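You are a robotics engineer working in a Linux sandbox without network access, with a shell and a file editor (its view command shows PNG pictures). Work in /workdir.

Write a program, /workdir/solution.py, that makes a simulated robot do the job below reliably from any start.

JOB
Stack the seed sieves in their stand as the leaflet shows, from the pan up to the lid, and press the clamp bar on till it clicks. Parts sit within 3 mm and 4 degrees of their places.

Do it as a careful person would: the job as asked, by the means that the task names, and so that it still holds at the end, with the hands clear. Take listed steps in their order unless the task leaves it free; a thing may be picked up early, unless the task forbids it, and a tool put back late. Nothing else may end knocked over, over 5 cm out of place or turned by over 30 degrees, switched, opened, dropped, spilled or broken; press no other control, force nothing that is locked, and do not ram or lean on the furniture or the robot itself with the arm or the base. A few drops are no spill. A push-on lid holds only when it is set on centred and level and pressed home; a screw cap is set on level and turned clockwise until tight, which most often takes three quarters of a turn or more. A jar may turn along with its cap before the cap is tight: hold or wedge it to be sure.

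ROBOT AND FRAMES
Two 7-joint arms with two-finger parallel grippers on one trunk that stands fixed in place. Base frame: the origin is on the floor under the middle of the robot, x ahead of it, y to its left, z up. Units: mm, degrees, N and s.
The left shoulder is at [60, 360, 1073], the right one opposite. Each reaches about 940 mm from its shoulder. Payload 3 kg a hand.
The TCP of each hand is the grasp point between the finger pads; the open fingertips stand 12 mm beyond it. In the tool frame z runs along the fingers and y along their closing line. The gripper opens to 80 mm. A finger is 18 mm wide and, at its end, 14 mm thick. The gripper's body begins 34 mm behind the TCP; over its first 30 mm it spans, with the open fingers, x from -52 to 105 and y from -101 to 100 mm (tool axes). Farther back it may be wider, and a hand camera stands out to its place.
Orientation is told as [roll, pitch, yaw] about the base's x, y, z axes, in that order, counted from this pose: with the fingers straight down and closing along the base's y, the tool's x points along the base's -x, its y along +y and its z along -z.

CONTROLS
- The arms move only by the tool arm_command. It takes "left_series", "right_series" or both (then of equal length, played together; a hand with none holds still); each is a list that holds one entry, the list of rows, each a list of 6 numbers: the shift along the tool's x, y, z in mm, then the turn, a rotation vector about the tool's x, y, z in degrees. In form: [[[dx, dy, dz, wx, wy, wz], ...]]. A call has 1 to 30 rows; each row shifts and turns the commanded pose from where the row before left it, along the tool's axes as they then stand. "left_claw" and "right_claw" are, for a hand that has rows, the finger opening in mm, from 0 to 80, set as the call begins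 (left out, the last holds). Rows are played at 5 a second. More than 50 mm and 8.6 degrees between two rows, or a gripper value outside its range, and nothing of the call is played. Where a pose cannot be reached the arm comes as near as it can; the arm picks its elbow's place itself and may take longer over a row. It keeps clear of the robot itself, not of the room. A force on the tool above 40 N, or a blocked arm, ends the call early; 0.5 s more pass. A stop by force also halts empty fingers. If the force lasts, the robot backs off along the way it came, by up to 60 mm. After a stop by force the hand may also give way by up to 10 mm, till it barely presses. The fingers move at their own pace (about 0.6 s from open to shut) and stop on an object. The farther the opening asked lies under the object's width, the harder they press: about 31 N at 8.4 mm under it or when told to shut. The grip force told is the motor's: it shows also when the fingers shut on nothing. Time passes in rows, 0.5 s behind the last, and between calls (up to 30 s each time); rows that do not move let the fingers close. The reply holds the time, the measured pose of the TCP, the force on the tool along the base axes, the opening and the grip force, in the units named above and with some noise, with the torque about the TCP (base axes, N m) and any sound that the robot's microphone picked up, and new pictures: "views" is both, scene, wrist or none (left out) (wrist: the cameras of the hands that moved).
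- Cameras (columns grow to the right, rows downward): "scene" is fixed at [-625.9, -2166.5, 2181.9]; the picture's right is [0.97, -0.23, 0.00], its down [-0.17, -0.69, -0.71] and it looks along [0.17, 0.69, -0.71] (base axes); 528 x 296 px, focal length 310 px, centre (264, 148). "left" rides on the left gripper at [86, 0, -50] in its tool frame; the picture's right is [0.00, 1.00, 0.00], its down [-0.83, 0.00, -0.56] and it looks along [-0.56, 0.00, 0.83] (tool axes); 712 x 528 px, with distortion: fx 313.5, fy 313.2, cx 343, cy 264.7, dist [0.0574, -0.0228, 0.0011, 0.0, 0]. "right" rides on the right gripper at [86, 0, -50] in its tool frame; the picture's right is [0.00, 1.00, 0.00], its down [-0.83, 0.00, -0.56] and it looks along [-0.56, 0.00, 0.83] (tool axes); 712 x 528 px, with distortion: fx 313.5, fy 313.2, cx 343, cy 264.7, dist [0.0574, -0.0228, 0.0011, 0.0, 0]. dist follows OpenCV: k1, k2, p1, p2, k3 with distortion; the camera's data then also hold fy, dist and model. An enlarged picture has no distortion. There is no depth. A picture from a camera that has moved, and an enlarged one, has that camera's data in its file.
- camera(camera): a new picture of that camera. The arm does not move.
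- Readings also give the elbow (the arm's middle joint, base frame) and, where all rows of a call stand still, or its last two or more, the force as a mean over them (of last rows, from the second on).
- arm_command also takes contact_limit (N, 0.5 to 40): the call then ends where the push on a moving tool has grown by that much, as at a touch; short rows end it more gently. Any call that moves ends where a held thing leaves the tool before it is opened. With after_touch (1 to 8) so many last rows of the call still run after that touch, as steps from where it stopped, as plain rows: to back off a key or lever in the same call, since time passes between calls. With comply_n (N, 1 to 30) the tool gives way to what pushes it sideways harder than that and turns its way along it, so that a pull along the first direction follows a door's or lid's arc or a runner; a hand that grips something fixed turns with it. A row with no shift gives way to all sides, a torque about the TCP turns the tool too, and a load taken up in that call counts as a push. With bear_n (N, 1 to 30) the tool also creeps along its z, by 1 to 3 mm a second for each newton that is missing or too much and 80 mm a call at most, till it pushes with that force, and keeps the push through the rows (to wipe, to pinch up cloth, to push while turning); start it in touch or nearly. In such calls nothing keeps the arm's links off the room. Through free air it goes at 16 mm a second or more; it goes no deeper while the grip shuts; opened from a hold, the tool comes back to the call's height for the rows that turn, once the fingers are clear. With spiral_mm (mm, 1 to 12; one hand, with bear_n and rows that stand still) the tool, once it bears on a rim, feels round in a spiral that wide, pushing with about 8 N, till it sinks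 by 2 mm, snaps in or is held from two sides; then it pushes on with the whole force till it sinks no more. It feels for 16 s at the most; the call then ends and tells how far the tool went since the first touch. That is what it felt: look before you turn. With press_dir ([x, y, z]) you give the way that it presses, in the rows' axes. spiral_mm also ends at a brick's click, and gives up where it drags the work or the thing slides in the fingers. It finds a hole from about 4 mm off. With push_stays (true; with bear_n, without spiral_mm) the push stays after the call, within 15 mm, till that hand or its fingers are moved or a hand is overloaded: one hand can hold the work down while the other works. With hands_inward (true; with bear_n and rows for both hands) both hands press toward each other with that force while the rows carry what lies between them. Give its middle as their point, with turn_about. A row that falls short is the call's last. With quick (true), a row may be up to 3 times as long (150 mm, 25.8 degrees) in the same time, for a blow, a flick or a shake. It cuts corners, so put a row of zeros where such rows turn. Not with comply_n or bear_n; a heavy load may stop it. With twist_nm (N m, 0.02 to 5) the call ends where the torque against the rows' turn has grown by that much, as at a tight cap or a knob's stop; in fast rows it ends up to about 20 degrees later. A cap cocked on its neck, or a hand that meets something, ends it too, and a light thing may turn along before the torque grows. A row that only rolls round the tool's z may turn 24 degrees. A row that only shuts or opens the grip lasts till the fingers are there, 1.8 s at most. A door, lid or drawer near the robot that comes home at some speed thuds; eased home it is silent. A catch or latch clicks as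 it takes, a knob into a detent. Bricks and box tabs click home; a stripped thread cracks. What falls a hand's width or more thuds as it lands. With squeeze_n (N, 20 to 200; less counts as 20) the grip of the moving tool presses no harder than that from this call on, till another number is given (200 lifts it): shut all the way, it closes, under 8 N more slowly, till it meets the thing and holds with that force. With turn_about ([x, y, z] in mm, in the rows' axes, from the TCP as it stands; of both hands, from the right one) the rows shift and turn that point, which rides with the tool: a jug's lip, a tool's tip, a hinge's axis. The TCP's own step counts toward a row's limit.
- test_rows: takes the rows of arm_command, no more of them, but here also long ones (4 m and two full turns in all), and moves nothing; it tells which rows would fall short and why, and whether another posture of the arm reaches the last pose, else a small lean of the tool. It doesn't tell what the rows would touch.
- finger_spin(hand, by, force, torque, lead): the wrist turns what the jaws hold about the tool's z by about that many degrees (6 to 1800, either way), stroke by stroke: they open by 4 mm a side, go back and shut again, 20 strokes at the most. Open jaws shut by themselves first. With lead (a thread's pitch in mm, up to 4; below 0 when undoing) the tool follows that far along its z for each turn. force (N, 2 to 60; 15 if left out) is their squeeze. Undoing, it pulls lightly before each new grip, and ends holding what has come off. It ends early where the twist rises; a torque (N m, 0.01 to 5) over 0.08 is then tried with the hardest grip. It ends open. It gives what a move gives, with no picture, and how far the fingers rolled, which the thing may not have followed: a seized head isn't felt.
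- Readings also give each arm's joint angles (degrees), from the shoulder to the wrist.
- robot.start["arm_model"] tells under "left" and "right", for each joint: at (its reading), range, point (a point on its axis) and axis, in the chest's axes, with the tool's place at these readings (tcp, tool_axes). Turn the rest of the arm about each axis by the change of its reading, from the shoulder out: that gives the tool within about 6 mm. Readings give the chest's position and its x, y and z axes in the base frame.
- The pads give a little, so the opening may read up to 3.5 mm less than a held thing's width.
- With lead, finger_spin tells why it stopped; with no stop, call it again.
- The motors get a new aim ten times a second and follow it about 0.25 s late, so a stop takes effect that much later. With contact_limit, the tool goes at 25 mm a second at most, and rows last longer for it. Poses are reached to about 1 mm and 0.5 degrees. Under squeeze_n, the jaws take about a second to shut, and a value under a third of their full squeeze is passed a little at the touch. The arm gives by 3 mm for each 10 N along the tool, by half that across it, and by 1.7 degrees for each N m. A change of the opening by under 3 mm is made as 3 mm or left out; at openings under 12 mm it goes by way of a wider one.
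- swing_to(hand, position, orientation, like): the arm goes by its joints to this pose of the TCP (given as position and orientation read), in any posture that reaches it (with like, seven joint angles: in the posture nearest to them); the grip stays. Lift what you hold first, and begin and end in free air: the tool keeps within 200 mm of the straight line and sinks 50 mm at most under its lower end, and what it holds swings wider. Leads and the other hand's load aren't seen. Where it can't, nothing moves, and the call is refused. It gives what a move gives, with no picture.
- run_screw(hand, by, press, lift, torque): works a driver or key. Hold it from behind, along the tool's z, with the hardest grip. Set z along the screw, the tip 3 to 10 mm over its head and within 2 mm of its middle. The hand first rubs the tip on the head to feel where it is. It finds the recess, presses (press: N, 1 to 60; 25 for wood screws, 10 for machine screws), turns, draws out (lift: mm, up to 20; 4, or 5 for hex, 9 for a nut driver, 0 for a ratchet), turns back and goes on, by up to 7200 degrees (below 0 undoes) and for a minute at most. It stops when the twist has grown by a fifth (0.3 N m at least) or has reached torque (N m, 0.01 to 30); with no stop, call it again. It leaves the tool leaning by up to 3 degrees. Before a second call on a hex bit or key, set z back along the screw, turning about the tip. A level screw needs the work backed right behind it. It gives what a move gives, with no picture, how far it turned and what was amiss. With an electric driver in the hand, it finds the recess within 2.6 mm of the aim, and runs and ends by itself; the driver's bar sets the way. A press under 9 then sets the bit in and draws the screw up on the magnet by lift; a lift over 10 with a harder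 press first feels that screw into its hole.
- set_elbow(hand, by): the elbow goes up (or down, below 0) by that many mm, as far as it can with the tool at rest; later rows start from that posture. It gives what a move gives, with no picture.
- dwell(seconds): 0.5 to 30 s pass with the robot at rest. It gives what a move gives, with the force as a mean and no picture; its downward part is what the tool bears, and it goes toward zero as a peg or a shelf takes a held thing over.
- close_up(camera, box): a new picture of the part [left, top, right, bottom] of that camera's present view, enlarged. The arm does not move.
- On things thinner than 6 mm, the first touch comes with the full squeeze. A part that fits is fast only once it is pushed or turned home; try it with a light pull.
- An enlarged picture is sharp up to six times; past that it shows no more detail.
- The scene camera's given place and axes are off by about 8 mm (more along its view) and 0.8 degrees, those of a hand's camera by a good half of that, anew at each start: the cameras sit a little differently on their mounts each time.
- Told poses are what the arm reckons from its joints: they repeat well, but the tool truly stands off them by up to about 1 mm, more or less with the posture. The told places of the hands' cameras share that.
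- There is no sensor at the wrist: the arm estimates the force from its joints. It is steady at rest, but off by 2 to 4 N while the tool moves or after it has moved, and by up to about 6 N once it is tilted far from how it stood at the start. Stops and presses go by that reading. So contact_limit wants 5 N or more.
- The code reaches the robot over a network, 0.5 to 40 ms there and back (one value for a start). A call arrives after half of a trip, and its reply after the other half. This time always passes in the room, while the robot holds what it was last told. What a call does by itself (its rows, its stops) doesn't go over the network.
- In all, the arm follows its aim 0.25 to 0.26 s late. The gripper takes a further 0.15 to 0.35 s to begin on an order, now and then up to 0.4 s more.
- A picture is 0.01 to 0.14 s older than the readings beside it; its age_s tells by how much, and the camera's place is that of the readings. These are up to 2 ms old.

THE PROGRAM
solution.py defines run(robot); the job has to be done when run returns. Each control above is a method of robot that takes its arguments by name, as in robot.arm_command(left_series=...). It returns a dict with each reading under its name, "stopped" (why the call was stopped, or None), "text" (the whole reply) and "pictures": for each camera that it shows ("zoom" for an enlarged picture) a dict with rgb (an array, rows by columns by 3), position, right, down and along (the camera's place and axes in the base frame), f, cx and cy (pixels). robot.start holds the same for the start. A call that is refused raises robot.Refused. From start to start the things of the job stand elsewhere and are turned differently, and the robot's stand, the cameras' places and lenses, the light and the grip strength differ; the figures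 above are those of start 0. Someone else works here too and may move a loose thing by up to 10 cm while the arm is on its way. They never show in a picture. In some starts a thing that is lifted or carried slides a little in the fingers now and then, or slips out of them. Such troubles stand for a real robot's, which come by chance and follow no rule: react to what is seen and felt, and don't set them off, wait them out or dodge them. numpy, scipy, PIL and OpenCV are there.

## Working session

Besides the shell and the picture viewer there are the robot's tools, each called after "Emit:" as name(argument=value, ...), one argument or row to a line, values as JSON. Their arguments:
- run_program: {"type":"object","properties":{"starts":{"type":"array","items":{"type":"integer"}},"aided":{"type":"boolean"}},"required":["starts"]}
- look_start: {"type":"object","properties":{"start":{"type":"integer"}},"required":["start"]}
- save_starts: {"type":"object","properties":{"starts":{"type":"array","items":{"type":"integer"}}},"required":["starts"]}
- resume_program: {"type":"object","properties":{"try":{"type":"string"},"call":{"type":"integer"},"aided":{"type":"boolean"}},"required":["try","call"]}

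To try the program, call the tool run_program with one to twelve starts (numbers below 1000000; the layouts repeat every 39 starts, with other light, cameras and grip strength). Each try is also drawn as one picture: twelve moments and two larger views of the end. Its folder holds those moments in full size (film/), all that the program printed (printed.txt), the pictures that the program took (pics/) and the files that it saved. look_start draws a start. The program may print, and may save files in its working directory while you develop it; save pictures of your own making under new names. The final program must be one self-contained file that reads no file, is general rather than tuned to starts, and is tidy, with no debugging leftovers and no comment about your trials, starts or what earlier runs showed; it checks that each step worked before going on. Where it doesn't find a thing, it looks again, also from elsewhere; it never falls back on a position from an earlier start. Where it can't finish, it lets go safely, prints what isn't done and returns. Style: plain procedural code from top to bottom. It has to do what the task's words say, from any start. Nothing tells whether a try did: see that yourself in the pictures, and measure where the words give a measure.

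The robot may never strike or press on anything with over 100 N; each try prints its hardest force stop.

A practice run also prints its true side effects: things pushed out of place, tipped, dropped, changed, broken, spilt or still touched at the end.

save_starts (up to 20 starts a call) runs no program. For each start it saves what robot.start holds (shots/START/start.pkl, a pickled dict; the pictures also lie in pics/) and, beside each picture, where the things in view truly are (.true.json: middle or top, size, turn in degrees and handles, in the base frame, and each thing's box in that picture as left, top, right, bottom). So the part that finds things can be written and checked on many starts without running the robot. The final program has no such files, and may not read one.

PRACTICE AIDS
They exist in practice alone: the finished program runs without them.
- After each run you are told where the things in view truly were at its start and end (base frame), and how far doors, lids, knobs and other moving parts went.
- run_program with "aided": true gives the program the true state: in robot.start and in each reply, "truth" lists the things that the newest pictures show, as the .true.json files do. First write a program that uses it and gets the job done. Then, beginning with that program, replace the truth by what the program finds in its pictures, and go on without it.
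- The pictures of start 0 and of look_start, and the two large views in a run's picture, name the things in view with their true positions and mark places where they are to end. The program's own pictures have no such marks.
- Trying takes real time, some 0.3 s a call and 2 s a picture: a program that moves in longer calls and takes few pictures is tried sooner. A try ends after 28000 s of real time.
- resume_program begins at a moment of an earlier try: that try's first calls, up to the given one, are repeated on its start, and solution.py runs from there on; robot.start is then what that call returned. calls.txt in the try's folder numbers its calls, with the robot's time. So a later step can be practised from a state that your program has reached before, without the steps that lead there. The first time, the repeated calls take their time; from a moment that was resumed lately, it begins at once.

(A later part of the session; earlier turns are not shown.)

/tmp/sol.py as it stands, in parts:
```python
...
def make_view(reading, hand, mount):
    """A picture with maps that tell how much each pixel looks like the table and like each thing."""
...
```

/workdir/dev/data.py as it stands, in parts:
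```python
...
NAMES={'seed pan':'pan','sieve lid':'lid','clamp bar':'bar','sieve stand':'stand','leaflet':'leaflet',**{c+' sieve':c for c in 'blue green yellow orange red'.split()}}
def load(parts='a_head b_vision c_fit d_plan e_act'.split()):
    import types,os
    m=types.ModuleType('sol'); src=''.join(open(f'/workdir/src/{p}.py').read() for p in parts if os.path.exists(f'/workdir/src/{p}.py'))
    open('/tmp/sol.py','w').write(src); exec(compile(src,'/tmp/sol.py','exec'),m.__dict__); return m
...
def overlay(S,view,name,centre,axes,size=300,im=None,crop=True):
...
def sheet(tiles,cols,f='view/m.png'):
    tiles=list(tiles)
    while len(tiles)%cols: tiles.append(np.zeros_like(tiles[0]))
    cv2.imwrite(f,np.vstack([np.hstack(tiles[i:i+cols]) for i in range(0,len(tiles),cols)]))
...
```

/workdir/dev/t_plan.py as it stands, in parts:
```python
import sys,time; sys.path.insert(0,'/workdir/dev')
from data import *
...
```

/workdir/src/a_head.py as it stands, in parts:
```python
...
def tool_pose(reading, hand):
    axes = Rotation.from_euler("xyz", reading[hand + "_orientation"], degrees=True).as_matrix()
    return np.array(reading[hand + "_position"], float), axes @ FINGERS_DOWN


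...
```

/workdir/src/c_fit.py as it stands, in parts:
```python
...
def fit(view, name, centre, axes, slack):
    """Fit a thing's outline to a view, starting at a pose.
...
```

```bash
cd /workdir; head -150 runs/010_start15/log.txt | cut -c1-230
```

```text
   0.0       #1 l 6  -> [460.4 237.7 1130.3] [0.0 -0.1 0.0] F [-0.7 0.5 -1.4] w 80.00  
   1.8       #2 r 3  -> [544.3 -196.9 1129.9] [0.0 0.0 0.0] F [0.5 0.4 -0.6] w 80.00  
   2.9       #3 r 13  -> [330.2 -399.5 1149.1] [0.1 0.1 90.4] F [2.3 -0.3 -0.5] w 80.00  
   6.1       #4 l 4 {left_claw=80.00} -> [420.4 100.6 1130.2] [0.2 21.8 -9.9] F [-0.8 2.3 0.1] w 80.00  
   7.4       #5 picture left
   7.4       #6 l 12 {left_claw=80.00} -> [600.3 169.3 1099.4] [-0.2 12.1 -100.1] F [-0.8 0.5 -0.7] w 80.00  
  10.7       #7 picture left
  10.7       #8 l 11 {left_claw=80.00} -> [739.5 79.8 1090.4] [0.4 22.2 170.1] F [-1.0 2.4 -1.6] w 80.00  
  13.6       #9 picture left
  13.6       #10 l 18  -> [328.6 398.6 1151.3] [0.0 0.2 -89.8] F [0.2 0.3 -0.8] w 80.00  
  17.9       #11 r 13 {right_claw=80.00} -> [420.4 -99.7 1131.4] [-0.2 22.0 9.8] F [1.4 -1.0 -0.3] w 80.00  
  21.0       #12 picture right
  21.0       #13 r 12 {right_claw=80.00} -> [600.6 -169.7 1099.4] [-0.2 11.8 100.2] F [0.3 0.0 0.0] w 80.00  
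  24.3       #14 picture right
  24.3       #15 r 11 {right_claw=80.00} -> [739.6 -80.4 1089.2] [0.0 22.0 -170.0] F [1.6 0.1 -0.6] w 80.00  
  27.3       #16 picture right
  27.3    label 334.00 sharp 0.059 this (334.00 0.06)
  27.3    label 117.00 sharp 0.090 this (117.00 0.09)
  27.3    label 52.00 sharp 0.095 this (52.00 0.10)
  27.3    label 162.00 sharp -0.000 this (162.00 -0.00)
  27.3    label 61.00 sharp 0.122 this (61.00 0.12)
  27.3 survey 8.71 {left=[0.2 2.7 0.3 -0.5 -0.1 0.0] right=[-0.8 0.5 2.6 -0.0 -0.0 -0.2]}
  27.3     pan {centre=[304.6 -48.1 740.0] yaw=None} err[1.6 0.9 0.0] true yaw 178.0 tilt 0
  27.3     blue {centre=[751.9 78.6 740.0] yaw=None label=117.00 sharpness=0.09} err[-0.1 -1.4 0.0] true yaw -153.0 tilt 0
  27.3     green {centre=[333.3 42.5 740.0] yaw=None label=162.00 sharpness=-0.00} err[3.3 0.5 0.0] true yaw -85.0 tilt 0
  27.3     yellow {centre=[733.9 -70.4 740.0] yaw=None label=52.00 sharpness=0.10} err[-0.1 -0.4 0.0] true yaw 144.0 tilt 0
  27.3     orange {centre=[633.5 -85.7 740.0] yaw=None label=334.00 sharpness=0.06} err[0.5 0.3 0.0] true yaw 64.0 tilt 0
  27.3     red {centre=[444.3 117.2 740.0] yaw=None label=61.00 sharpness=0.12} err[2.3 -0.8 0.0] true yaw 151.0 tilt 0
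  27.3     lid {centre=[623.6 104.4 740.0] yaw=None} err[-0.4 -0.6 0.0] true yaw -82.0 tilt 0
  27.3     bar {centre=[340.8 -128.2 740.0] yaw=18.07} err[1.8 1.8 0.0] true yaw 18.0 tilt 0
  27.3     stand {centre=[476.9 -10.9 740.0] yaw=5.23} err[0.9 0.1 0.0] true yaw -175.0 tilt 0
  27.3     leaflet {centre=[612.0 -324.0 740.0] yaw=171.00} err[6.0 1.0 0.0] true yaw 170.0 tilt 0
  27.3 front 90.00 0.58
  27.3 PLAN pan {merit=13.40 hand=right pitch=0.00 take=40.00 put=38.23 spot=None} 0.17
  27.3       #17 r 20 {right_claw=72.00} -> [304.6 -47.5 1026.3] [0.0 -0.1 39.8] F [-0.2 -0.2 -0.3] w 72.00  
  40.3       #18 r 5  -> [303.9 -47.9 984.7] [0.0 0.1 40.0] F [-1.2 0.4 -0.2] w 72.00  
  41.9       #19 r 4 {contact_limit=9.00} -> [305.1 -48.1 830.6] [0.0 0.0 40.0] F [1.7 0.1 -0.5] w 72.00  
  48.6       #20 picture right
  48.6    fit pan [304.1 -46.3 735.7] moved [-0.6 1.8 -4.3] yaw 0.00 tilt [0.0 0.0] q 0.99 err[1.1 2.7 -4.3] true yaw 178.0 tilt 0
  48.6    fit pan [304.8 -46.8 736.8] moved [0.7 -0.5 1.1] yaw -0.00 tilt [0.0 0.0] q 1.00 err[1.8 2.2 -3.2] true yaw 178.0 tilt 0
  48.6 inspect pan {centre=[304.8 -46.8 740.0] yaw=None} [-2.0 1.7 1.7 0.1 0.1 -0.3]
  48.6 PLAN pan {merit=13.40 hand=right pitch=0.00 take=40.00 put=38.23 spot=None} 0.17
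  48.6       #21 r 1 {right_claw=72.00} -> [305.1 -48.2 830.4] [0.0 0.0 40.0] F [1.6 0.0 -0.5] w 72.00  
  49.7       #22 r 1 {contact_limit=9.00} -> [304.8 -46.4 788.5] [0.0 0.0 40.0] F [0.8 -0.8 -0.7] w 72.00  
  51.9       #23 r 1 {contact_limit=9.00} -> [304.5 -46.3 764.2] [0.0 0.0 40.0] F [0.1 0.5 0.5] w 72.00  
  53.4       #24 r 1 {right_claw=0.00} -> [304.3 -46.9 764.0] [0.1 0.0 40.1] F [-0.1 1.0 0.8] w 57.80  
  55.1       #25 r 1 {right_claw=0.00} -> [304.3 -46.9 764.0] [0.1 0.0 40.1] F [0.0 1.0 0.8] w 57.80  
  55.8       #26 r 9  -> [304.2 -46.3 985.7] [0.1 0.1 40.1] F [1.6 -0.7 0.7] w 57.80  
  58.1       #27 r 6  -> [477.3 -11.8 985.1] [-0.2 0.0 38.4] F [-0.2 1.1 1.8] w 57.80  
  59.9       #28 picture right
  59.9    fit pan [477.3 -11.4 958.8] moved [-0.4 0.2 -2.3] yaw 38.30 tilt [-0.6 -0.1] q 0.60 err[2.3 2.6 -2.2] true yaw 177.0 tilt 0
  59.9    fit pan [477.3 -11.4 958.8] moved [-0.4 0.2 -2.3] yaw 38.30 tilt [-0.6 -0.1] q 0.60 err[2.3 2.6 -2.2] true yaw 177.0 tilt 0
  59.9 !! look_at_held it has shifted in the fingers
  59.9 !! fit_part it has shifted in the fingers
  59.9       #29 r 6  -> [303.5 -46.6 984.6] [0.3 0.1 39.6] F [0.5 -1.3 -0.9] w 57.80  
  61.8       #30 r 5 {contact_limit=7.00} -> [305.6 -46.4 780.0] [-0.1 -0.2 40.1] F [-0.6 -0.6 0.5] w 57.80  
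  70.5       #31 r 10 {contact_limit=6.00} -> [304.8 -47.1 764.2] [-0.1 -0.2 40.1] F [0.5 -1.1 1.3] w 57.80 stopped in row 10 (right hand): the force on the tool changed by as much as was asked; the 
  73.1       #32 r 1 {right_claw=72.00} -> [304.8 -47.1 764.2] [-0.1 -0.2 40.1] F [0.6 -1.3 1.1] w 71.80  
  74.3       #33 r 3  -> [305.0 -47.1 830.2] [-0.1 -0.2 40.1] F [-0.3 -0.1 1.3] w 71.80  
  75.4       #34 r 9  -> [305.6 -46.8 1045.0] [0.3 -0.1 40.2] F [1.3 -0.7 0.2] w 71.80  
  77.8       #35 r 5 {right_claw=80.00} -> [419.6 -100.4 1130.9] [0.0 22.1 10.0] F [-0.7 1.4 0.0] w 79.80  
  79.3       #36 picture right
  79.3       #37 r 12 {right_claw=80.00} -> [600.5 -169.6 1100.0] [-0.2 12.2 100.0] F [-0.1 -2.0 0.7] w 79.80  
  82.5       #38 picture right
  82.5       #39 r 11 {right_claw=80.00} -> [740.4 -80.3 1090.8] [0.0 21.9 -170.0] F [-0.3 -0.3 0.8] w 79.80  
  85.5       #40 picture right
  85.5       #41 r 18  -> [328.9 -399.1 1149.3] [-0.3 -0.3 89.8] F [1.7 -0.2 -0.9] w 79.80  
  89.8       #42 l 13 {left_claw=80.00} -> [419.8 99.5 1130.5] [0.1 21.9 -9.8] F [0.2 1.8 -1.6] w 80.00  
  93.0       #43 picture left
  93.0       #44 l 12 {left_claw=80.00} -> [600.7 169.9 1099.2] [-0.3 11.9 -100.5] F [-0.8 1.8 -0.6] w 80.00  
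  96.1       #45 picture left
  96.1       #46 l 11 {left_claw=80.00} -> [740.2 80.8 1090.8] [-0.3 22.3 170.1] F [-2.4 1.0 -0.6] w 80.00  
  99.0       #47 picture left
  99.0    label 335.00 sharp 0.068 this (335.00 0.07)
  99.0    label 117.00 sharp 0.097 this (117.00 0.10)
  99.0    label 51.00 sharp 0.091 this (51.00 0.09)
  99.0    label 162.00 sharp -0.000 this (162.00 -0.00)
  99.0    label 61.00 sharp 0.124 this (61.00 0.12)
  99.0 survey 6.30 {left=[0.5 2.6 -0.5 -0.5 -0.2 0.1] right=[-1.6 1.3 1.4 0.1 0.1 -0.2]}
  99.0     pan {centre=[304.1 -47.4 740.0] yaw=None} err[1.1 1.6 0.0] true yaw 178.0 tilt 0
  99.0     blue {centre=[752.3 78.5 740.0] yaw=None label=117.00 sharpness=0.10} err[0.3 -1.5 0.0] true yaw -153.0 tilt 0
  99.0     green {centre=[333.2 43.3 740.0] yaw=None label=162.00 sharpness=-0.00} err[3.2 1.3 0.0] true yaw -85.0 tilt 0
  99.0     yellow {centre=[733.8 -70.9 740.0] yaw=None label=51.00 sharpness=0.09} err[-0.2 -0.9 0.0] true yaw 144.0 tilt 0
  99.0     orange {centre=[633.4 -86.1 740.0] yaw=None label=335.00 sharpness=0.07} err[0.4 -0.1 0.0] true yaw 64.0 tilt 0
  99.0     red {centre=[444.4 117.7 740.0] yaw=None label=61.00 sharpness=0.12} err[2.4 -0.3 0.0] true yaw 151.0 tilt 0
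  99.0     lid {centre=[623.8 104.4 740.0] yaw=None} err[-0.2 -0.6 0.0] true yaw -82.0 tilt 0
  99.0     bar {centre=[340.3 -128.2 740.0] yaw=18.16} err[1.3 1.8 0.0] true yaw 18.0 tilt 0
  99.0     stand {centre=[476.8 -10.8 740.0] yaw=5.23} err[0.8 0.2 0.0] true yaw -175.0 tilt 0
  99.0     leaflet {centre=[612.0 -324.0 740.0] yaw=171.00} err[6.0 1.0 0.0] true yaw 170.0 tilt 0
  99.0 PLAN pan {merit=13.40 hand=left pitch=0.00 take=220.00 put=218.23 spot=None} 0.18
  99.0       #48 l 14 {left_claw=72.00} -> [304.3 -47.7 1025.7] [-0.1 0.1 -140.0] F [-0.5 0.5 -0.5] w 72.00  
 108.3       #49 l 5  -> [304.2 -47.7 985.0] [0.2 -0.3 -140.1] F [-1.0 0.2 0.4] w 72.00  
 109.8       #50 l 4 {contact_limit=9.00} -> [303.2 -47.4 830.5] [0.0 0.2 -139.7] F [1.1 0.8 0.0] w 72.00  
 116.6       #51 picture left
 116.6    fit pan [301.7 -51.3 736.8] moved [-2.3 -3.9 -3.2] yaw 0.00 tilt [-0.0 -0.0] q 0.98 err[-1.3 -2.3 -3.2] true yaw 178.0 tilt 0
 116.6    fit pan [301.7 -51.3 736.8] moved [-0.0 0.0 0.0] yaw 0.00 tilt [-0.0 -0.0] q 0.98 err[-1.3 -2.3 -3.2] true yaw 178.0 tilt 0
 116.6 inspect pan {centre=[301.7 -51.3 740.0] yaw=None} [0.5 2.6 -0.5 -0.5 -0.2 0.1]
 116.6 PLAN pan {merit=13.40 hand=left pitch=0.00 take=220.00 put=218.23 spot=None} 0.16
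 116.6       #52 l 7  -> [303.4 -47.4 984.8] [0.1 0.2 -139.8] F [-0.5 0.6 -1.6] w 72.00  
 118.8       #53 l 1 {left_claw=72.00} -> [302.6 -50.9 985.7] [-0.2 -0.2 -139.8] F [0.1 1.6 -1.3] w 72.00  
 119.5       #54 l 5 {contact_limit=9.00} -> [302.5 -50.9 788.6] [0.1 -0.1 -140.0] F [-0.7 1.5 -0.3] w 72.00  
 127.9       #55 l 1 {contact_limit=9.00} -> [301.3 -51.5 764.1] [0.1 -0.1 -140.1] F [-0.2 1.1 -0.5] w 72.00  
 129.5       #56 l 1 {left_claw=0.00} -> [301.2 -51.4 763.9] [-0.2 0.1 -140.1] F [0.1 0.7 -0.9] w 57.80  
 131.1       #57 l 1 {left_claw=0.00} -> [301.3 -51.4 763.9] [-0.2 0.1 -140.1] F [0.2 0.7 -0.9] w 57.80  
 131.9       #58 l 9  -> [299.3 -51.6 985.3] [0.1 0.2 -140.1] F [-0.2 1.5 -1.9] w 57.80  
 134.2       #59 l 6  -> [477.5 -11.1 984.9] [0.3 0.1 -141.7] F [-1.2 1.5 -1.2] w 57.80  
 135.9       #60 picture left
 135.9    fit pan [479.0 -11.3 959.3] moved [1.1 -0.4 -1.7] yaw -141.60 tilt [-0.7 0.0] q 0.70 err[-0.0 -1.3 -1.7] true yaw 177.0 tilt 1
 135.9    held {name=pan centre=[1.0 1.0 25.6]}
 135.9    fit stand [474.5 -14.6 732.5] moved [-2.3 -3.7 -7.5] yaw 5.33 tilt [0.0 0.0] q 0.94 err[-1.5 -3.6 -7.5] true yaw -175.0 tilt 0
 135.9       #61 l 5 {contact_limit=9.00} -> [474.7 -10.8 798.0] [-0.3 -0.1 -141.7] F [-0.8 0.6 0.8] w 57.80  
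 144.1       #62 picture left
 144.1    fit pan [475.2 -11.3 772.2] moved [-0.8 -0.4 -0.2] yaw -141.60 tilt [0.3 0.1] q 0.80 err[-0.8 -2.3 -1.8] true yaw 177.0 tilt 0
 144.1    held {name=pan centre=[0.1 0.8 25.8]}
 144.1    fit stand [474.5 -13.6 737.7] moved [-2.3 -2.7 -2.3] yaw 5.35 tilt [-0.0 -0.0] q 0.87 err[-1.5 -2.6 -2.3] true yaw -175.0 tilt 0
 144.1       #63 l 1 {contact_limit=9.00} -> [474.1 -12.0 789.2] [0.1 -0.3 -142.2] F [0.0 1.4 0.0] w 57.80  
 145.1       #64 l 1 {contact_limit=9.00} -> [473.5 -13.3 790.6] [-0.1 0.4 -141.7] F [-0.1 1.3 -0.3] w 57.80  
 145.9       #65 l 1 {contact_limit=9.00} -> [474.5 -13.2 789.4] [-0.1 0.3 -141.7] F [-0.6 1.1 0.1] w 57.80  
 146.6       #66 l 1 {contact_limit=9.00} -> [473.4 -12.8 790.4] [0.3 0.1 -141.7] F [-0.2 1.1 -0.8] w 57.80  
 147.4       #67 l 10 {contact_limit=6.00} -> [473.5 -12.7 777.8] [-0.1 0.3 -141.7] F [0.4 1.3 -0.3] w 57.80 stopped in row 10 (left hand): the force on the tool changed by as much as was asked; the  
 149.9 touch_down left -2.04
 149.9       #68 l 1 {left_claw=72.00} -> [473.5 -12.7 777.8] [-0.1 0.3 -141.7] F [0.2 1.3 -0.4] w 71.80  
 151.1       #69 l 3  -> [473.0 -13.0 843.8] [-0.1 0.4 -141.6] F [-0.7 -0.5 -2.1] w 71.80  
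 152.2       #70 picture left
 152.2    fit pan [474.2 -13.5 750.8] moved [-2.6 -2.6 -3.2] yaw -0.00 tilt [-0.5 -0.2] q 0.74 err[-0.8 -2.5 -3.2] true yaw 177.0 tilt 0
 152.2 SEATED pan
 152.2 PLAN blue {merit=12.66 hand=left pitch=0.00 take=240.00 put=218.23 spot=None} 0.06
 152.2       #71 l 6  -> [473.4 -12.6 984.2] [-0.1 0.4 -141.7] F [1.1 1.4 -1.5] w 71.80  
 154.1       #72 l 9 {left_claw=72.00} -> [752.6 78.0 985.6] [-0.2 -0.2 -120.2] F [-0.1 0.4 -1.5] w 71.80  
 156.5       #73 l 4 {contact_limit=9.00} -> [753.5 78.2 829.9] [0.3 0.3 -119.7] F [-0.1 1.4 0.2] w 71.80  
 163.3       #74 picture left
 163.3    fit blue [752.1 77.6 737.1] moved [-0.2 -0.9 -2.9] yaw 0.00 tilt [-0.0 0.0] q 0.83 err[0.1 -2.4 -2.9] true yaw -153.0 tilt 0
 163.3    fit blue [751.8 77.5 737.6] moved [-0.3 -0.0 0.5] yaw 0.00 tilt [-0.0 0.0] q 0.82 err[-0.2 -2.5 -2.4] true yaw -153.0 tilt 0
 163.3    label 118.00 sharp 0.378 this (118.00 0.34)
 163.3 inspect blue {centre=[751.8 77.5 740.0] yaw=None label=118.00 sharpness=0.38} [0.1 3.2 -0.8 -0.4 -0.1 0.1]
 163.3 PLAN blue {merit=12.64 hand=left pitch=0.00 take=241.00 put=218.23 spot=None} 0.05
 163.3       #75 l 1 {left_claw=72.00} -> [753.5 78.3 830.0] [0.3 0.3 -119.7] F [-0.1 1.4 0.2] w 71.80  
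 164.2       #76 l 1 {contact_limit=9.00} -> [751.5 77.5 789.0] [-0.1 -0.1 -119.2] F [-0.3 1.3 -0.7] w 71.80  
 167.2       #77 l 1 {contact_limit=9.00} -> [751.4 77.1 764.4] [-0.1 -0.1 -119.2] F [-1.0 1.3 0.4] w 71.80  
 168.7       #78 l 1 {left_claw=0.00} -> [751.5 77.2 764.2] [-0.1 -0.1 -119.2] F [-0.9 1.4 0.4] w 57.00  
 170.2       #79 l 1 {left_claw=0.00} -> [751.5 77.2 764.3] [-0.1 -0.1 -119.2] F [-0.9 1.3 0.3] w 57.00  
 170.9    label 237.00 sharp 0.095 this (237.00 0.09)
 170.9       #80 l 9  -> [751.8 78.3 984.1] [0.0 0.0 -119.1] F [0.4 0.9 -2.0] w 57.00  
 173.3       #81 l 9  -> [476.0 -10.8 984.8] [0.3 -0.1 -141.7] F [0.5 1.2 -2.1] w 57.00  
 175.6       #82 picture left
 175.6    fit blue [478.4 -9.6 960.2] moved [2.0 1.0 -0.3] yaw -141.48 tilt [-2.2 -1.2] q 0.69 err[0.4 -0.6 0.2] true yaw -175.0 tilt 0
 175.6    label 236.00 sharp 3.230 this (236.00 3.13)
 175.6    held {name=blue centre=[2.7 0.4 24.6] label=236.00 sharpness=3.23}
 175.6    fit base [475.4 -14.0 737.3] moved [-1.4 -3.1 -2.7] yaw 5.44 tilt [-0.0 -0.0] q 0.85 err[-0.6 -3.0 -2.7] true yaw -175.0 tilt 0
 175.6       #83 l 4 {contact_limit=9.00} -> [474.9 -12.3 818.4] [0.1 -2.4 -141.8] F [0.3 1.4 1.2] w 57.00  
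```

View /workdir/runs/010_start15/film.png

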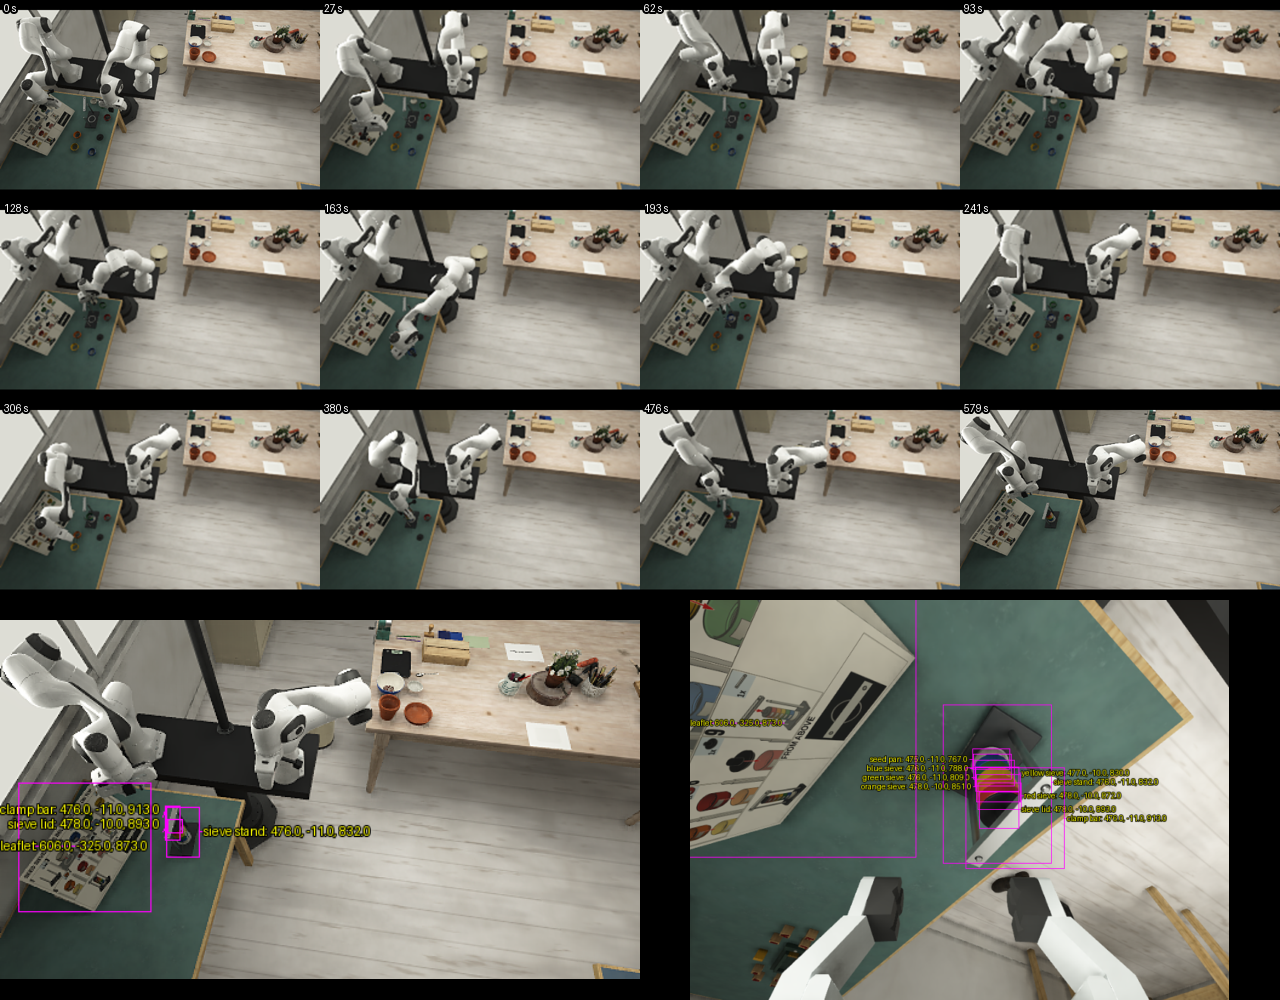

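```bash
cd /workdir && grep -v '      #' runs/010_start15/log.txt | sed -n '75,400p' | grep -v '^ *[0-9.]*     [a-z]' | cut -c1-170 | grep -v 'label [0-9]' | head -150
```

```text
 191.1 SEATED blue
 191.1 PLAN green {merit=12.54 hand=left pitch=0.00 take=285.00 put=218.23 spot=None} 0.11
 202.0    fit green [331.1 40.1 737.4] moved [-2.1 -3.1 -2.6] yaw 0.00 tilt [0.0 -0.0] q 0.95 err[1.1 -1.9 -2.6] true yaw -85.0 tilt 0
 202.0    fit green [331.5 40.7 737.6] moved [0.5 0.5 0.2] yaw 0.00 tilt [0.0 -0.0] q 0.95 err[1.5 -1.3 -2.4] true yaw -85.0 tilt 0
 202.0 inspect green {centre=[331.5 40.7 740.0] yaw=None label=186.00 sharpness=0.01} [0.9 2.8 -1.2 -0.5 -0.2 0.1]
 202.0 PLAN green {merit=12.45 hand=left pitch=0.00 take=309.00 put=218.23 spot=None} 0.12
 212.2    fit green [332.1 41.5 738.0] moved [0.6 0.8 -2.0] yaw 0.00 tilt [0.0 -0.0] q 0.89 err[2.1 -0.5 -2.0] true yaw -85.0 tilt 0
 212.2    fit green [332.1 41.5 738.1] moved [-0.0 -0.0 0.2] yaw 0.00 tilt [0.0 -0.0] q 0.88 err[2.1 -0.5 -1.9] true yaw -85.0 tilt 0
 212.2 inspect green {centre=[332.1 41.5 740.0] yaw=None label=186.00 sharpness=0.35} [0.9 3.0 -1.3 -0.4 -0.2 0.1]
 212.2 PLAN green {merit=12.44 hand=left pitch=0.00 take=309.00 put=218.23 spot=None} 0.07
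 219.8 !! fit_part the fingers did not close on it
 244.4 survey 6.59 {left=[0.7 3.0 -1.1 -0.4 -0.2 0.1] right=[-1.4 1.0 1.4 0.0 0.1 -0.2]}
 244.4 PLAN green {merit=12.47 hand=right pitch=0.00 take=420.00 put=323.27 spot=None} 0.07
 263.0    fit green [335.1 -43.5 737.0] moved [-2.0 1.5 -3.0] yaw 0.00 tilt [0.0 0.0] q 0.85 err[0.1 2.5 -3.0] true yaw -88.0 tilt 0
 263.0    fit green [335.7 -43.7 737.2] moved [0.6 -0.2 0.2] yaw 0.00 tilt [0.0 0.0] q 0.88 err[0.7 2.3 -2.8] true yaw -88.0 tilt 0
 263.0 inspect green {centre=[335.7 -43.7 740.0] yaw=None label=180.00 sharpness=0.25} [-2.2 1.3 1.2 0.1 0.1 -0.2]
 263.0 PLAN green {merit=12.48 hand=right pitch=0.00 take=408.00 put=323.27 spot=None} 0.07
 284.4    fit green [475.8 -8.9 960.0] moved [-0.2 0.6 -1.8] yaw -36.80 tilt [-0.3 -0.1] q 0.94 err[1.8 0.1 -2.0] true yaw -173.0 tilt 0
 284.4    held {name=green centre=[0.3 0.4 25.6] label=132.00 sharpness=3.85}
 284.4    fit base [476.9 -11.6 736.9] moved [0.8 -1.2 -3.1] yaw 5.46 tilt [0.0 0.0] q 0.86 err[0.9 -0.6 -3.1] true yaw -175.0 tilt 0
 291.0    fit green [476.5 -11.0 813.8] moved [-0.3 0.3 -0.0] yaw -36.70 tilt [-0.3 0.4] q 0.98 err[1.5 0.0 -2.2] true yaw -173.0 tilt 0
 291.0    held {name=green centre=[0.7 0.4 25.6] label=132.00 sharpness=7.63}
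 291.0    fit blue [477.1 -11.5 772.1] moved [1.0 -1.2 -2.9] yaw -0.00 tilt [-0.0 0.0] q 0.77 err[1.1 -0.5 -2.9] true yaw -175.0 tilt 0
 296.3 touch_down left -1.88
 298.4    fit green [478.2 -11.2 792.6] moved [2.1 -0.8 -3.4] yaw -0.00 tilt [-0.4 -0.5] q 0.87 err[2.2 -0.2 -3.4] true yaw -173.0 tilt 0
 298.4 SEATED green
 298.4 PLAN yellow {merit=12.60 hand=right pitch=0.00 take=174.00 put=218.27 spot=None} 0.05
 313.2    fit yellow [731.8 -70.3 737.0] moved [-2.0 0.5 -3.0] yaw 0.00 tilt [-0.0 0.0] q 0.95 err[-2.2 -0.3 -3.0] true yaw 144.0 tilt 0
 313.2    fit yellow [731.9 -70.5 737.1] moved [0.1 -0.2 0.1] yaw 0.00 tilt [-0.0 0.0] q 0.95 err[-2.1 -0.5 -2.9] true yaw 144.0 tilt 0
 313.2 inspect yellow {centre=[731.9 -70.5 740.0] yaw=None label=56.00 sharpness=0.34} [-1.9 1.3 1.0 0.1 0.1 -0.2]
 313.2 PLAN yellow {merit=12.58 hand=right pitch=0.00 take=179.00 put=218.27 spot=None} 0.05
 333.6    fit yellow [477.1 -9.4 959.0] moved [1.2 0.2 -1.6] yaw -141.60 tilt [-0.6 -0.7] q 0.89 err[-0.9 -0.4 -1.0] true yaw -176.0 tilt 0
 333.6    held {name=yellow centre=[1.6 0.6 25.7] label=236.00 sharpness=3.38}
 333.6    fit base [474.2 -13.5 736.1] moved [-1.9 -3.1 -3.9] yaw 5.37 tilt [-0.0 -0.0] q 0.84 err[-1.8 -2.5 -3.9] true yaw -175.0 tilt 0
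 339.2    fit yellow [476.2 -10.8 834.6] moved [-0.7 -0.6 -0.2] yaw -141.80 tilt [0.9 0.6] q 0.84 err[-1.8 -1.8 -1.4] true yaw -177.0 tilt 1
 339.2    held {name=yellow centre=[0.7 0.6 25.9] label=237.00 sharpness=6.09}
 339.2    fit green [474.4 -11.9 793.3] moved [-1.7 -1.5 -2.7] yaw -0.00 tilt [0.0 0.0] q 0.63 err[-1.6 -0.9 -2.7] true yaw -173.0 tilt 0
 342.6    fit yellow [475.0 -11.8 826.5] moved [0.5 0.5 -0.1] yaw -141.80 tilt [0.0 -0.2] q 0.79 err[-1.0 -0.8 -1.5] true yaw -177.0 tilt 0
 342.6    held {name=yellow centre=[1.4 0.5 26.0] label=237.00 sharpness=9.02}
 342.6    fit green [475.2 -11.3 793.9] moved [-0.9 -0.9 -2.1] yaw -0.00 tilt [0.0 0.0] q 0.66 err[-0.8 -0.3 -2.1] true yaw -173.0 tilt 0
 347.0 touch_down left -1.74
 349.3    fit yellow [475.6 -11.3 814.6] moved [-0.5 -1.0 -2.4] yaw -0.00 tilt [-0.4 -0.6] q 0.93 err[-1.4 -1.3 -2.4] true yaw -176.0 tilt 0
 349.3 SEATED yellow
 349.3 PLAN orange {merit=12.41 hand=right pitch=0.00 take=562.00 put=323.27 spot=None} 0.06
 359.4    fit orange [630.8 -87.2 736.9] moved [-2.4 -1.1 -3.1] yaw 0.00 tilt [-0.0 0.0] q 0.91 err[-2.2 -1.2 -3.1] true yaw 64.0 tilt 0
 359.4    fit orange [631.0 -87.2 737.0] moved [0.2 0.0 0.0] yaw 0.00 tilt [-0.0 0.0] q 0.91 err[-2.0 -1.2 -3.0] true yaw 64.0 tilt 0
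 359.4 inspect orange {centre=[631.0 -87.2 740.0] yaw=None label=332.00 sharpness=0.58} [-1.9 1.1 0.9 0.1 0.1 -0.2]
 359.4 PLAN orange {merit=12.38 hand=right pitch=0.00 take=560.00 put=323.27 spot=None} 0.06
 375.1    fit orange [475.8 -9.4 958.3] moved [-0.3 1.0 -0.9] yaw -36.20 tilt [-0.4 0.3] q 0.82 err[1.8 -0.4 -1.7] true yaw -173.0 tilt 0
 375.1    held {name=orange centre=[-1.1 0.7 26.8] label=132.00 sharpness=3.93}
 375.1    fit base [476.9 -11.4 737.0] moved [0.8 -1.0 -3.0] yaw 5.36 tilt [0.0 0.0] q 0.77 err[0.9 -0.4 -3.0] true yaw -175.0 tilt 0
 379.9    fit orange [476.0 -10.0 856.3] moved [-0.3 0.2 0.2] yaw -36.60 tilt [-0.2 -0.4] q 0.90 err[1.0 0.0 -1.7] true yaw -173.0 tilt 1
 379.9    held {name=orange centre=[-0.7 0.7 26.6] label=132.00 sharpness=7.75}
 379.9    fit yellow [478.0 -10.5 815.0] moved [1.9 -0.1 -2.0] yaw -0.00 tilt [-0.0 0.0] q 0.79 err[1.0 -0.5 -2.0] true yaw -176.0 tilt 0
 385.7 touch_down left -1.72
 388.0    fit orange [478.8 -10.6 835.5] moved [2.7 -0.2 -2.5] yaw 0.00 tilt [0.1 -0.1] q 0.90 err[1.8 -0.6 -2.5] true yaw -173.0 tilt 0
 388.0 SEATED orange
 388.0 PLAN red {merit=11.62 hand=left pitch=0.00 take=289.00 put=323.27 spot=None} 0.06
 404.8    fit red [443.6 116.7 737.8] moved [-0.1 -1.0 -2.2] yaw 0.00 tilt [-0.0 0.0] q 0.92 err[1.6 -1.3 -2.2] true yaw 151.0 tilt 0
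 404.8    fit red [443.8 116.7 737.9] moved [0.1 -0.0 0.1] yaw -0.00 tilt [-0.0 0.0] q 0.92 err[1.8 -1.3 -2.1] true yaw 151.0 tilt 0
 404.8 inspect red {centre=[443.8 116.7 740.0] yaw=None label=59.00 sharpness=0.56} [0.8 3.1 -1.5 -0.4 -0.2 0.1]
 404.8 PLAN red {merit=12.61 hand=left pitch=0.00 take=287.00 put=323.27 spot=None} 0.06
 416.0    fit red [475.6 -8.4 958.7] moved [-0.7 1.1 -0.8] yaw -36.30 tilt [-0.4 0.2] q 0.91 err[1.6 -0.4 -0.3] true yaw -172.0 tilt 0
 416.0    held {name=red centre=[2.1 0.5 25.8] label=132.00 sharpness=3.78}
 416.0    fit base [477.3 -11.5 737.6] moved [1.3 -1.2 -2.4] yaw 5.46 tilt [-0.0 0.0] q 0.72 err[1.3 -0.5 -2.4] true yaw -175.0 tilt 0
 419.9    fit red [475.9 -11.0 877.3] moved [0.2 0.5 0.1] yaw -36.50 tilt [-0.3 0.1] q 0.92 err[1.9 0.0 -0.7] true yaw -173.0 tilt 0
 419.9    held {name=red centre=[2.3 1.0 25.7] label=133.00 sharpness=7.73}
 419.9    fit orange [479.0 -10.3 837.2] moved [2.9 0.0 -0.8] yaw -0.00 tilt [-0.0 0.0] q 0.81 err[2.0 -0.3 -0.8] true yaw -173.0 tilt 0
 421.7    fit red [478.9 -10.7 869.2] moved [-0.1 -0.2 0.1] yaw -37.30 tilt [0.1 -0.2] q 0.89 err[1.9 0.3 0.2] true yaw -173.0 tilt 1
 421.7    held {name=red centre=[2.3 0.8 25.6] label=133.00 sharpness=11.54}
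 421.7    fit orange [479.1 -10.6 836.7] moved [3.1 -0.2 -1.3] yaw -0.00 tilt [-0.0 0.0] q 0.83 err[2.1 -0.6 -1.3] true yaw -173.0 tilt 0
 424.5 touch_down left -0.67
 426.8    fit red [479.0 -11.5 856.8] moved [3.0 -1.1 -2.2] yaw -0.00 tilt [0.0 0.0] q 0.88 err[2.0 -0.5 -2.2] true yaw -174.0 tilt 0
 426.8 SEATED red
 426.8 PLAN lid {merit=10.10 hand=left pitch=0.00 take=20.00 put=20.27 spot=None} 0.16
 436.8    fit lid [625.1 106.4 739.0] moved [1.4 2.0 -1.0] yaw 0.00 tilt [0.0 0.0] q 0.95 err[1.1 1.4 -1.0] true yaw -82.0 tilt 0
 436.8    fit lid [624.8 106.0 738.8] moved [-0.2 -0.4 -0.2] yaw -0.00 tilt [0.0 0.0] q 0.95 err[0.8 1.0 -1.2] true yaw -82.0 tilt 0
 436.8 inspect lid {centre=[624.8 106.0 740.0] yaw=None} [0.4 2.8 -1.7 -0.4 -0.2 0.1]
 436.8 PLAN lid {merit=10.10 hand=left pitch=0.00 take=20.00 put=20.27 spot=None} 0.20
 448.1    fit lid [476.3 -10.4 961.8] moved [-0.1 0.0 1.5] yaw 20.83 tilt [-4.9 -1.6] q 0.96 err[1.3 0.6 1.8] true yaw -81.0 tilt 0
 448.1    held {name=lid centre=[0.5 0.1 23.4]}
 448.1    fit base [477.0 -10.7 738.1] moved [1.1 -0.3 -1.9] yaw 5.27 tilt [0.0 -0.0] q 0.66 err[1.0 0.3 -1.9] true yaw -175.0 tilt 0
 451.4    fit lid [477.0 -9.6 897.2] moved [0.3 0.2 -0.3] yaw 20.50 tilt [-0.9 -0.4] q 1.00 err[1.0 0.4 4.2] true yaw -82.0 tilt 5
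 451.4    held {name=lid centre=[0.1 0.2 23.7]}
 451.4    fit red [478.2 -10.0 856.7] moved [2.2 0.4 -2.3] yaw -0.00 tilt [-0.0 -0.0] q 0.77 err[1.2 1.0 -2.3] true yaw -174.0 tilt 0
 456.2 touch_down left 1.08
 458.5    fit lid [479.3 -9.7 879.2] moved [3.4 0.7 -0.8] yaw -0.00 tilt [0.2 0.1] q 0.91 err[1.3 0.3 -0.8] true yaw -81.0 tilt 0
 458.5 SEATED lid
 458.5 PLAN bar {merit=15.34 hand=right pitch=0.00 take=198.09 put=185.27 spot=None} 0.01
 476.1    fit bar [337.7 -130.8 738.2] moved [-1.6 -2.5 -1.8] yaw 18.08 tilt [-0.0 -0.0] q 0.87 err[-1.3 -0.8 -1.8] true yaw 18.0 tilt 0
 476.1    fit bar [337.8 -130.4 738.2] moved [0.1 0.4 -0.0] yaw 18.15 tilt [0.0 0.0] q 0.87 err[-1.2 -0.4 -1.8] true yaw 18.0 tilt 0
 476.1 inspect bar {centre=[337.8 -130.4 740.0] yaw=18.15} [-2.4 0.8 0.5 0.0 0.2 -0.2]
 476.1 PLAN bar {merit=16.26 hand=right pitch=0.00 take=198.15 put=185.27 spot=None} 0.01
 487.7    fit bar [475.7 -10.4 969.7] moved [-0.4 -0.5 -2.0] yaw -174.65 tilt [-0.1 -0.4] q 0.49 err[-1.3 -0.4 -1.3] true yaw 5.0 tilt 0
 487.7    fit bar [475.7 -10.4 969.7] moved [-0.4 -0.5 -2.1] yaw -174.65 tilt [-0.1 -0.4] q 0.49 err[-1.3 -0.4 -1.3] true yaw 5.0 tilt 0
 487.7 !! look_at_held it has shifted in the fingers
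 487.7 !! fit_part it has shifted in the fingers
 527.1 survey 5.79 {left=[0.4 2.9 -2.0 -0.4 -0.2 0.1] right=[-2.4 0.7 0.5 0.0 0.2 -0.2]}
 527.1 PLAN bar {merit=15.33 hand=right pitch=0.00 take=18.04 put=4.92 spot=None} 0.01
 549.2    fit bar [340.1 -129.9 738.4] moved [0.2 -0.4 -1.6] yaw 18.04 tilt [-0.0 -0.0] q 0.90 err[1.1 1.1 -1.6] true yaw 18.0 tilt 0
 549.2    fit bar [340.0 -129.7 738.7] moved [-0.0 0.1 0.2] yaw 18.03 tilt [-0.0 -0.0] q 0.90 err[1.0 1.3 -1.3] true yaw 18.0 tilt 0
 549.2 inspect bar {centre=[340.0 -129.7 740.0] yaw=18.03} [-2.3 1.0 0.2 0.1 0.1 -0.2]
 549.2 PLAN bar {merit=16.31 hand=right pitch=0.00 take=18.03 put=4.92 spot=None} 0.01
 562.4    fit bar [475.5 -10.1 969.0] moved [0.1 0.4 -1.6] yaw 5.53 tilt [-0.2 0.3] q 0.81 err[1.5 0.9 -1.0] true yaw 6.0 tilt 0
 562.4    held {name=bar centre=[-0.2 0.4 16.0]}
 562.4    fit base [476.6 -10.8 737.3] moved [0.8 -0.1 -2.7] yaw 5.32 tilt [-0.0 -0.0] q 0.75 err[0.6 0.2 -2.7] true yaw -175.0 tilt 0
 564.4    fit bar [475.5 -11.0 935.5] moved [-0.1 0.3 0.2] yaw 5.03 tilt [-0.1 0.3] q 0.78 err[0.5 1.0 -1.5] true yaw 5.0 tilt 0
 564.4    held {name=bar centre=[-0.1 0.7 15.8]}
 564.4    fit lid [477.3 -9.8 879.0] moved [1.5 0.8 -1.0] yaw 0.00 tilt [-0.0 -0.0] q 0.41 err[-0.7 0.2 -1.0] true yaw -81.0 tilt 0
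 569.5 touch_down left -3.41
 574.8    fit bar [476.4 -10.6 905.8] moved [0.6 -0.0 -1.2] yaw 4.92 tilt [0.2 -0.4] q 0.74 err[0.4 0.4 -1.2] true yaw 5.0 tilt 0
 574.8 SEATED bar
 578.5 END
```

```bash
cd /workdir && cat >> dev/data.py <<'E'
def views_of(run):
    out=[]
    with open(f'/workdir/runs/{run}/views.pkl','rb') as f:
        while True:
            try: v=pickle.load(f)
            except EOFError: return out
            v['T']={NAMES[t['name']]:t for t in v['truth'] or [] if t['name'] in NAMES}; out.append(v)
def view_of(S,v,mount=None):
    h=v['hand']; r=dict(v['reading']); pic=dict(r['pictures'][h]); pic['rgb']=cv2.imdecode(pic['rgb'],1); r['pictures']={h:pic}
    return S.make_view(r,h,v['mount'].copy() if mount is None else mount)
E
cat > dev/t_held.py <<'E'
import sys; sys.path.insert(0,'/workdir/dev')
from data import *
S=load(); tiles=[]
V=views_of(sys.argv[1]); want=list(map(int,sys.argv[2:]))
for v in V:
    if v['held'] and (not want or v['n'] in want):
        view=view_of(S,v); h=v['held']; p,A=S.tool_pose(v['reading'],v['hand'])
        c,a,q=S.fit(view,h['name'],p+A@h['centre'],A@h['axes'],[4,2,4,0,6,0])
        print(v['n'],h['name'],round(q,2),v['reading'][v['hand']+'_elbow'],v['reading'][v['hand']+'_joint angles'])
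        im=overlay(S,view,h['name'],c,a,330); cv2.putText(im,f"{v['n']} {q:.2f}",(3,15),0,.5,(0,255,255),1); tiles.append(im)
sheet(tiles,5)
E
python3 dev/t_held.py 010_start15
```

```text
28 pan 0.6 [156.2, -301.8, 1380.1] [7.8, 6.2, 32.5, 125.5, -4.7, 49.4, 4.8]
60 pan 0.7 [219.9, 352.1, 1357.1] [-26.1, 21.4, 71.1, 121.6, -25.4, 53.6, -82.5]
62 pan 0.8 [313.9, 323.0, 1275.0] [-4.8, 40.5, 44.8, 121.5, -47.9, 38.0, -68.2]
82 blue 0.7 [214.0, 346.1, 1360.9] [-25.0, 19.8, 69.7, 122.0, -23.3, 52.9, -83.7]
84 blue 0.9 [305.2, 328.9, 1286.1] [-7.0, 38.3, 47.0, 122.4, -42.4, 38.1, -72.7]
131 green 0.94 [20.0, -115.1, 1285.1] [-61.3, -47.6, 90.9, 121.5, 52.9, 69.1, 41.2]
133 green 0.98 [51.9, -75.9, 1234.8] [-72.5, -54.0, 110.8, 123.2, 66.2, 56.1, 35.1]
155 yellow 0.89 [122.1, -261.9, 1377.9] [-87.8, -8.5, 127.0, 125.5, 9.1, 49.7, -184.7]
157 yellow 0.83 [140.1, -178.9, 1333.2] [-97.8, -25.1, 138.7, 127.2, 27.8, 37.5, -197.3]
162 yellow 0.79 [139.9, -177.1, 1331.0] [-98.1, -25.5, 139.6, 128.4, 29.5, 34.8, -198.5]
180 orange 0.82 [7.9, -92.0, 1251.9] [-61.4, -56.0, 88.1, 120.8, 59.1, 75.0, 37.9]
182 orange 0.9 [23.0, -71.0, 1220.2] [-66.5, -59.6, 100.5, 123.3, 68.8, 66.1, 34.4]
204 red 0.91 [115.0, 234.1, 1369.0] [-83.3, -13.8, 123.1, 121.9, 14.8, 51.8, -5.3]
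206 red 0.91 [122.1, 181.7, 1340.0] [-90.1, -24.0, 131.1, 123.7, 26.4, 43.5, -13.0]
209 red 0.66 [125.2, 176.1, 1333.9] [-91.3, -25.5, 132.1, 122.9, 27.7, 43.7, -14.8]
225 lid 0.96 [88.0, 202.9, 1357.9] [-70.8, -21.0, 109.1, 121.7, 25.2, 53.8, 44.6]
227 lid 1.0 [106.0, 166.2, 1332.0] [-82.4, -28.2, 119.9, 120.8, 36.7, 53.3, 35.8]
247 bar 0.49 [157.1, -303.0, 1380.1] [5.1, 6.2, 35.4, 125.8, -4.8, 48.9, -141.7]
281 bar 0.81 [105.2, -241.0, 1374.0] [-73.8, -13.1, 112.3, 125.4, 15.5, 50.6, 23.9]
283 bar 0.79 [105.8, -217.1, 1362.9] [-78.6, -17.4, 117.4, 126.7, 21.0, 47.0, 20.5]
```

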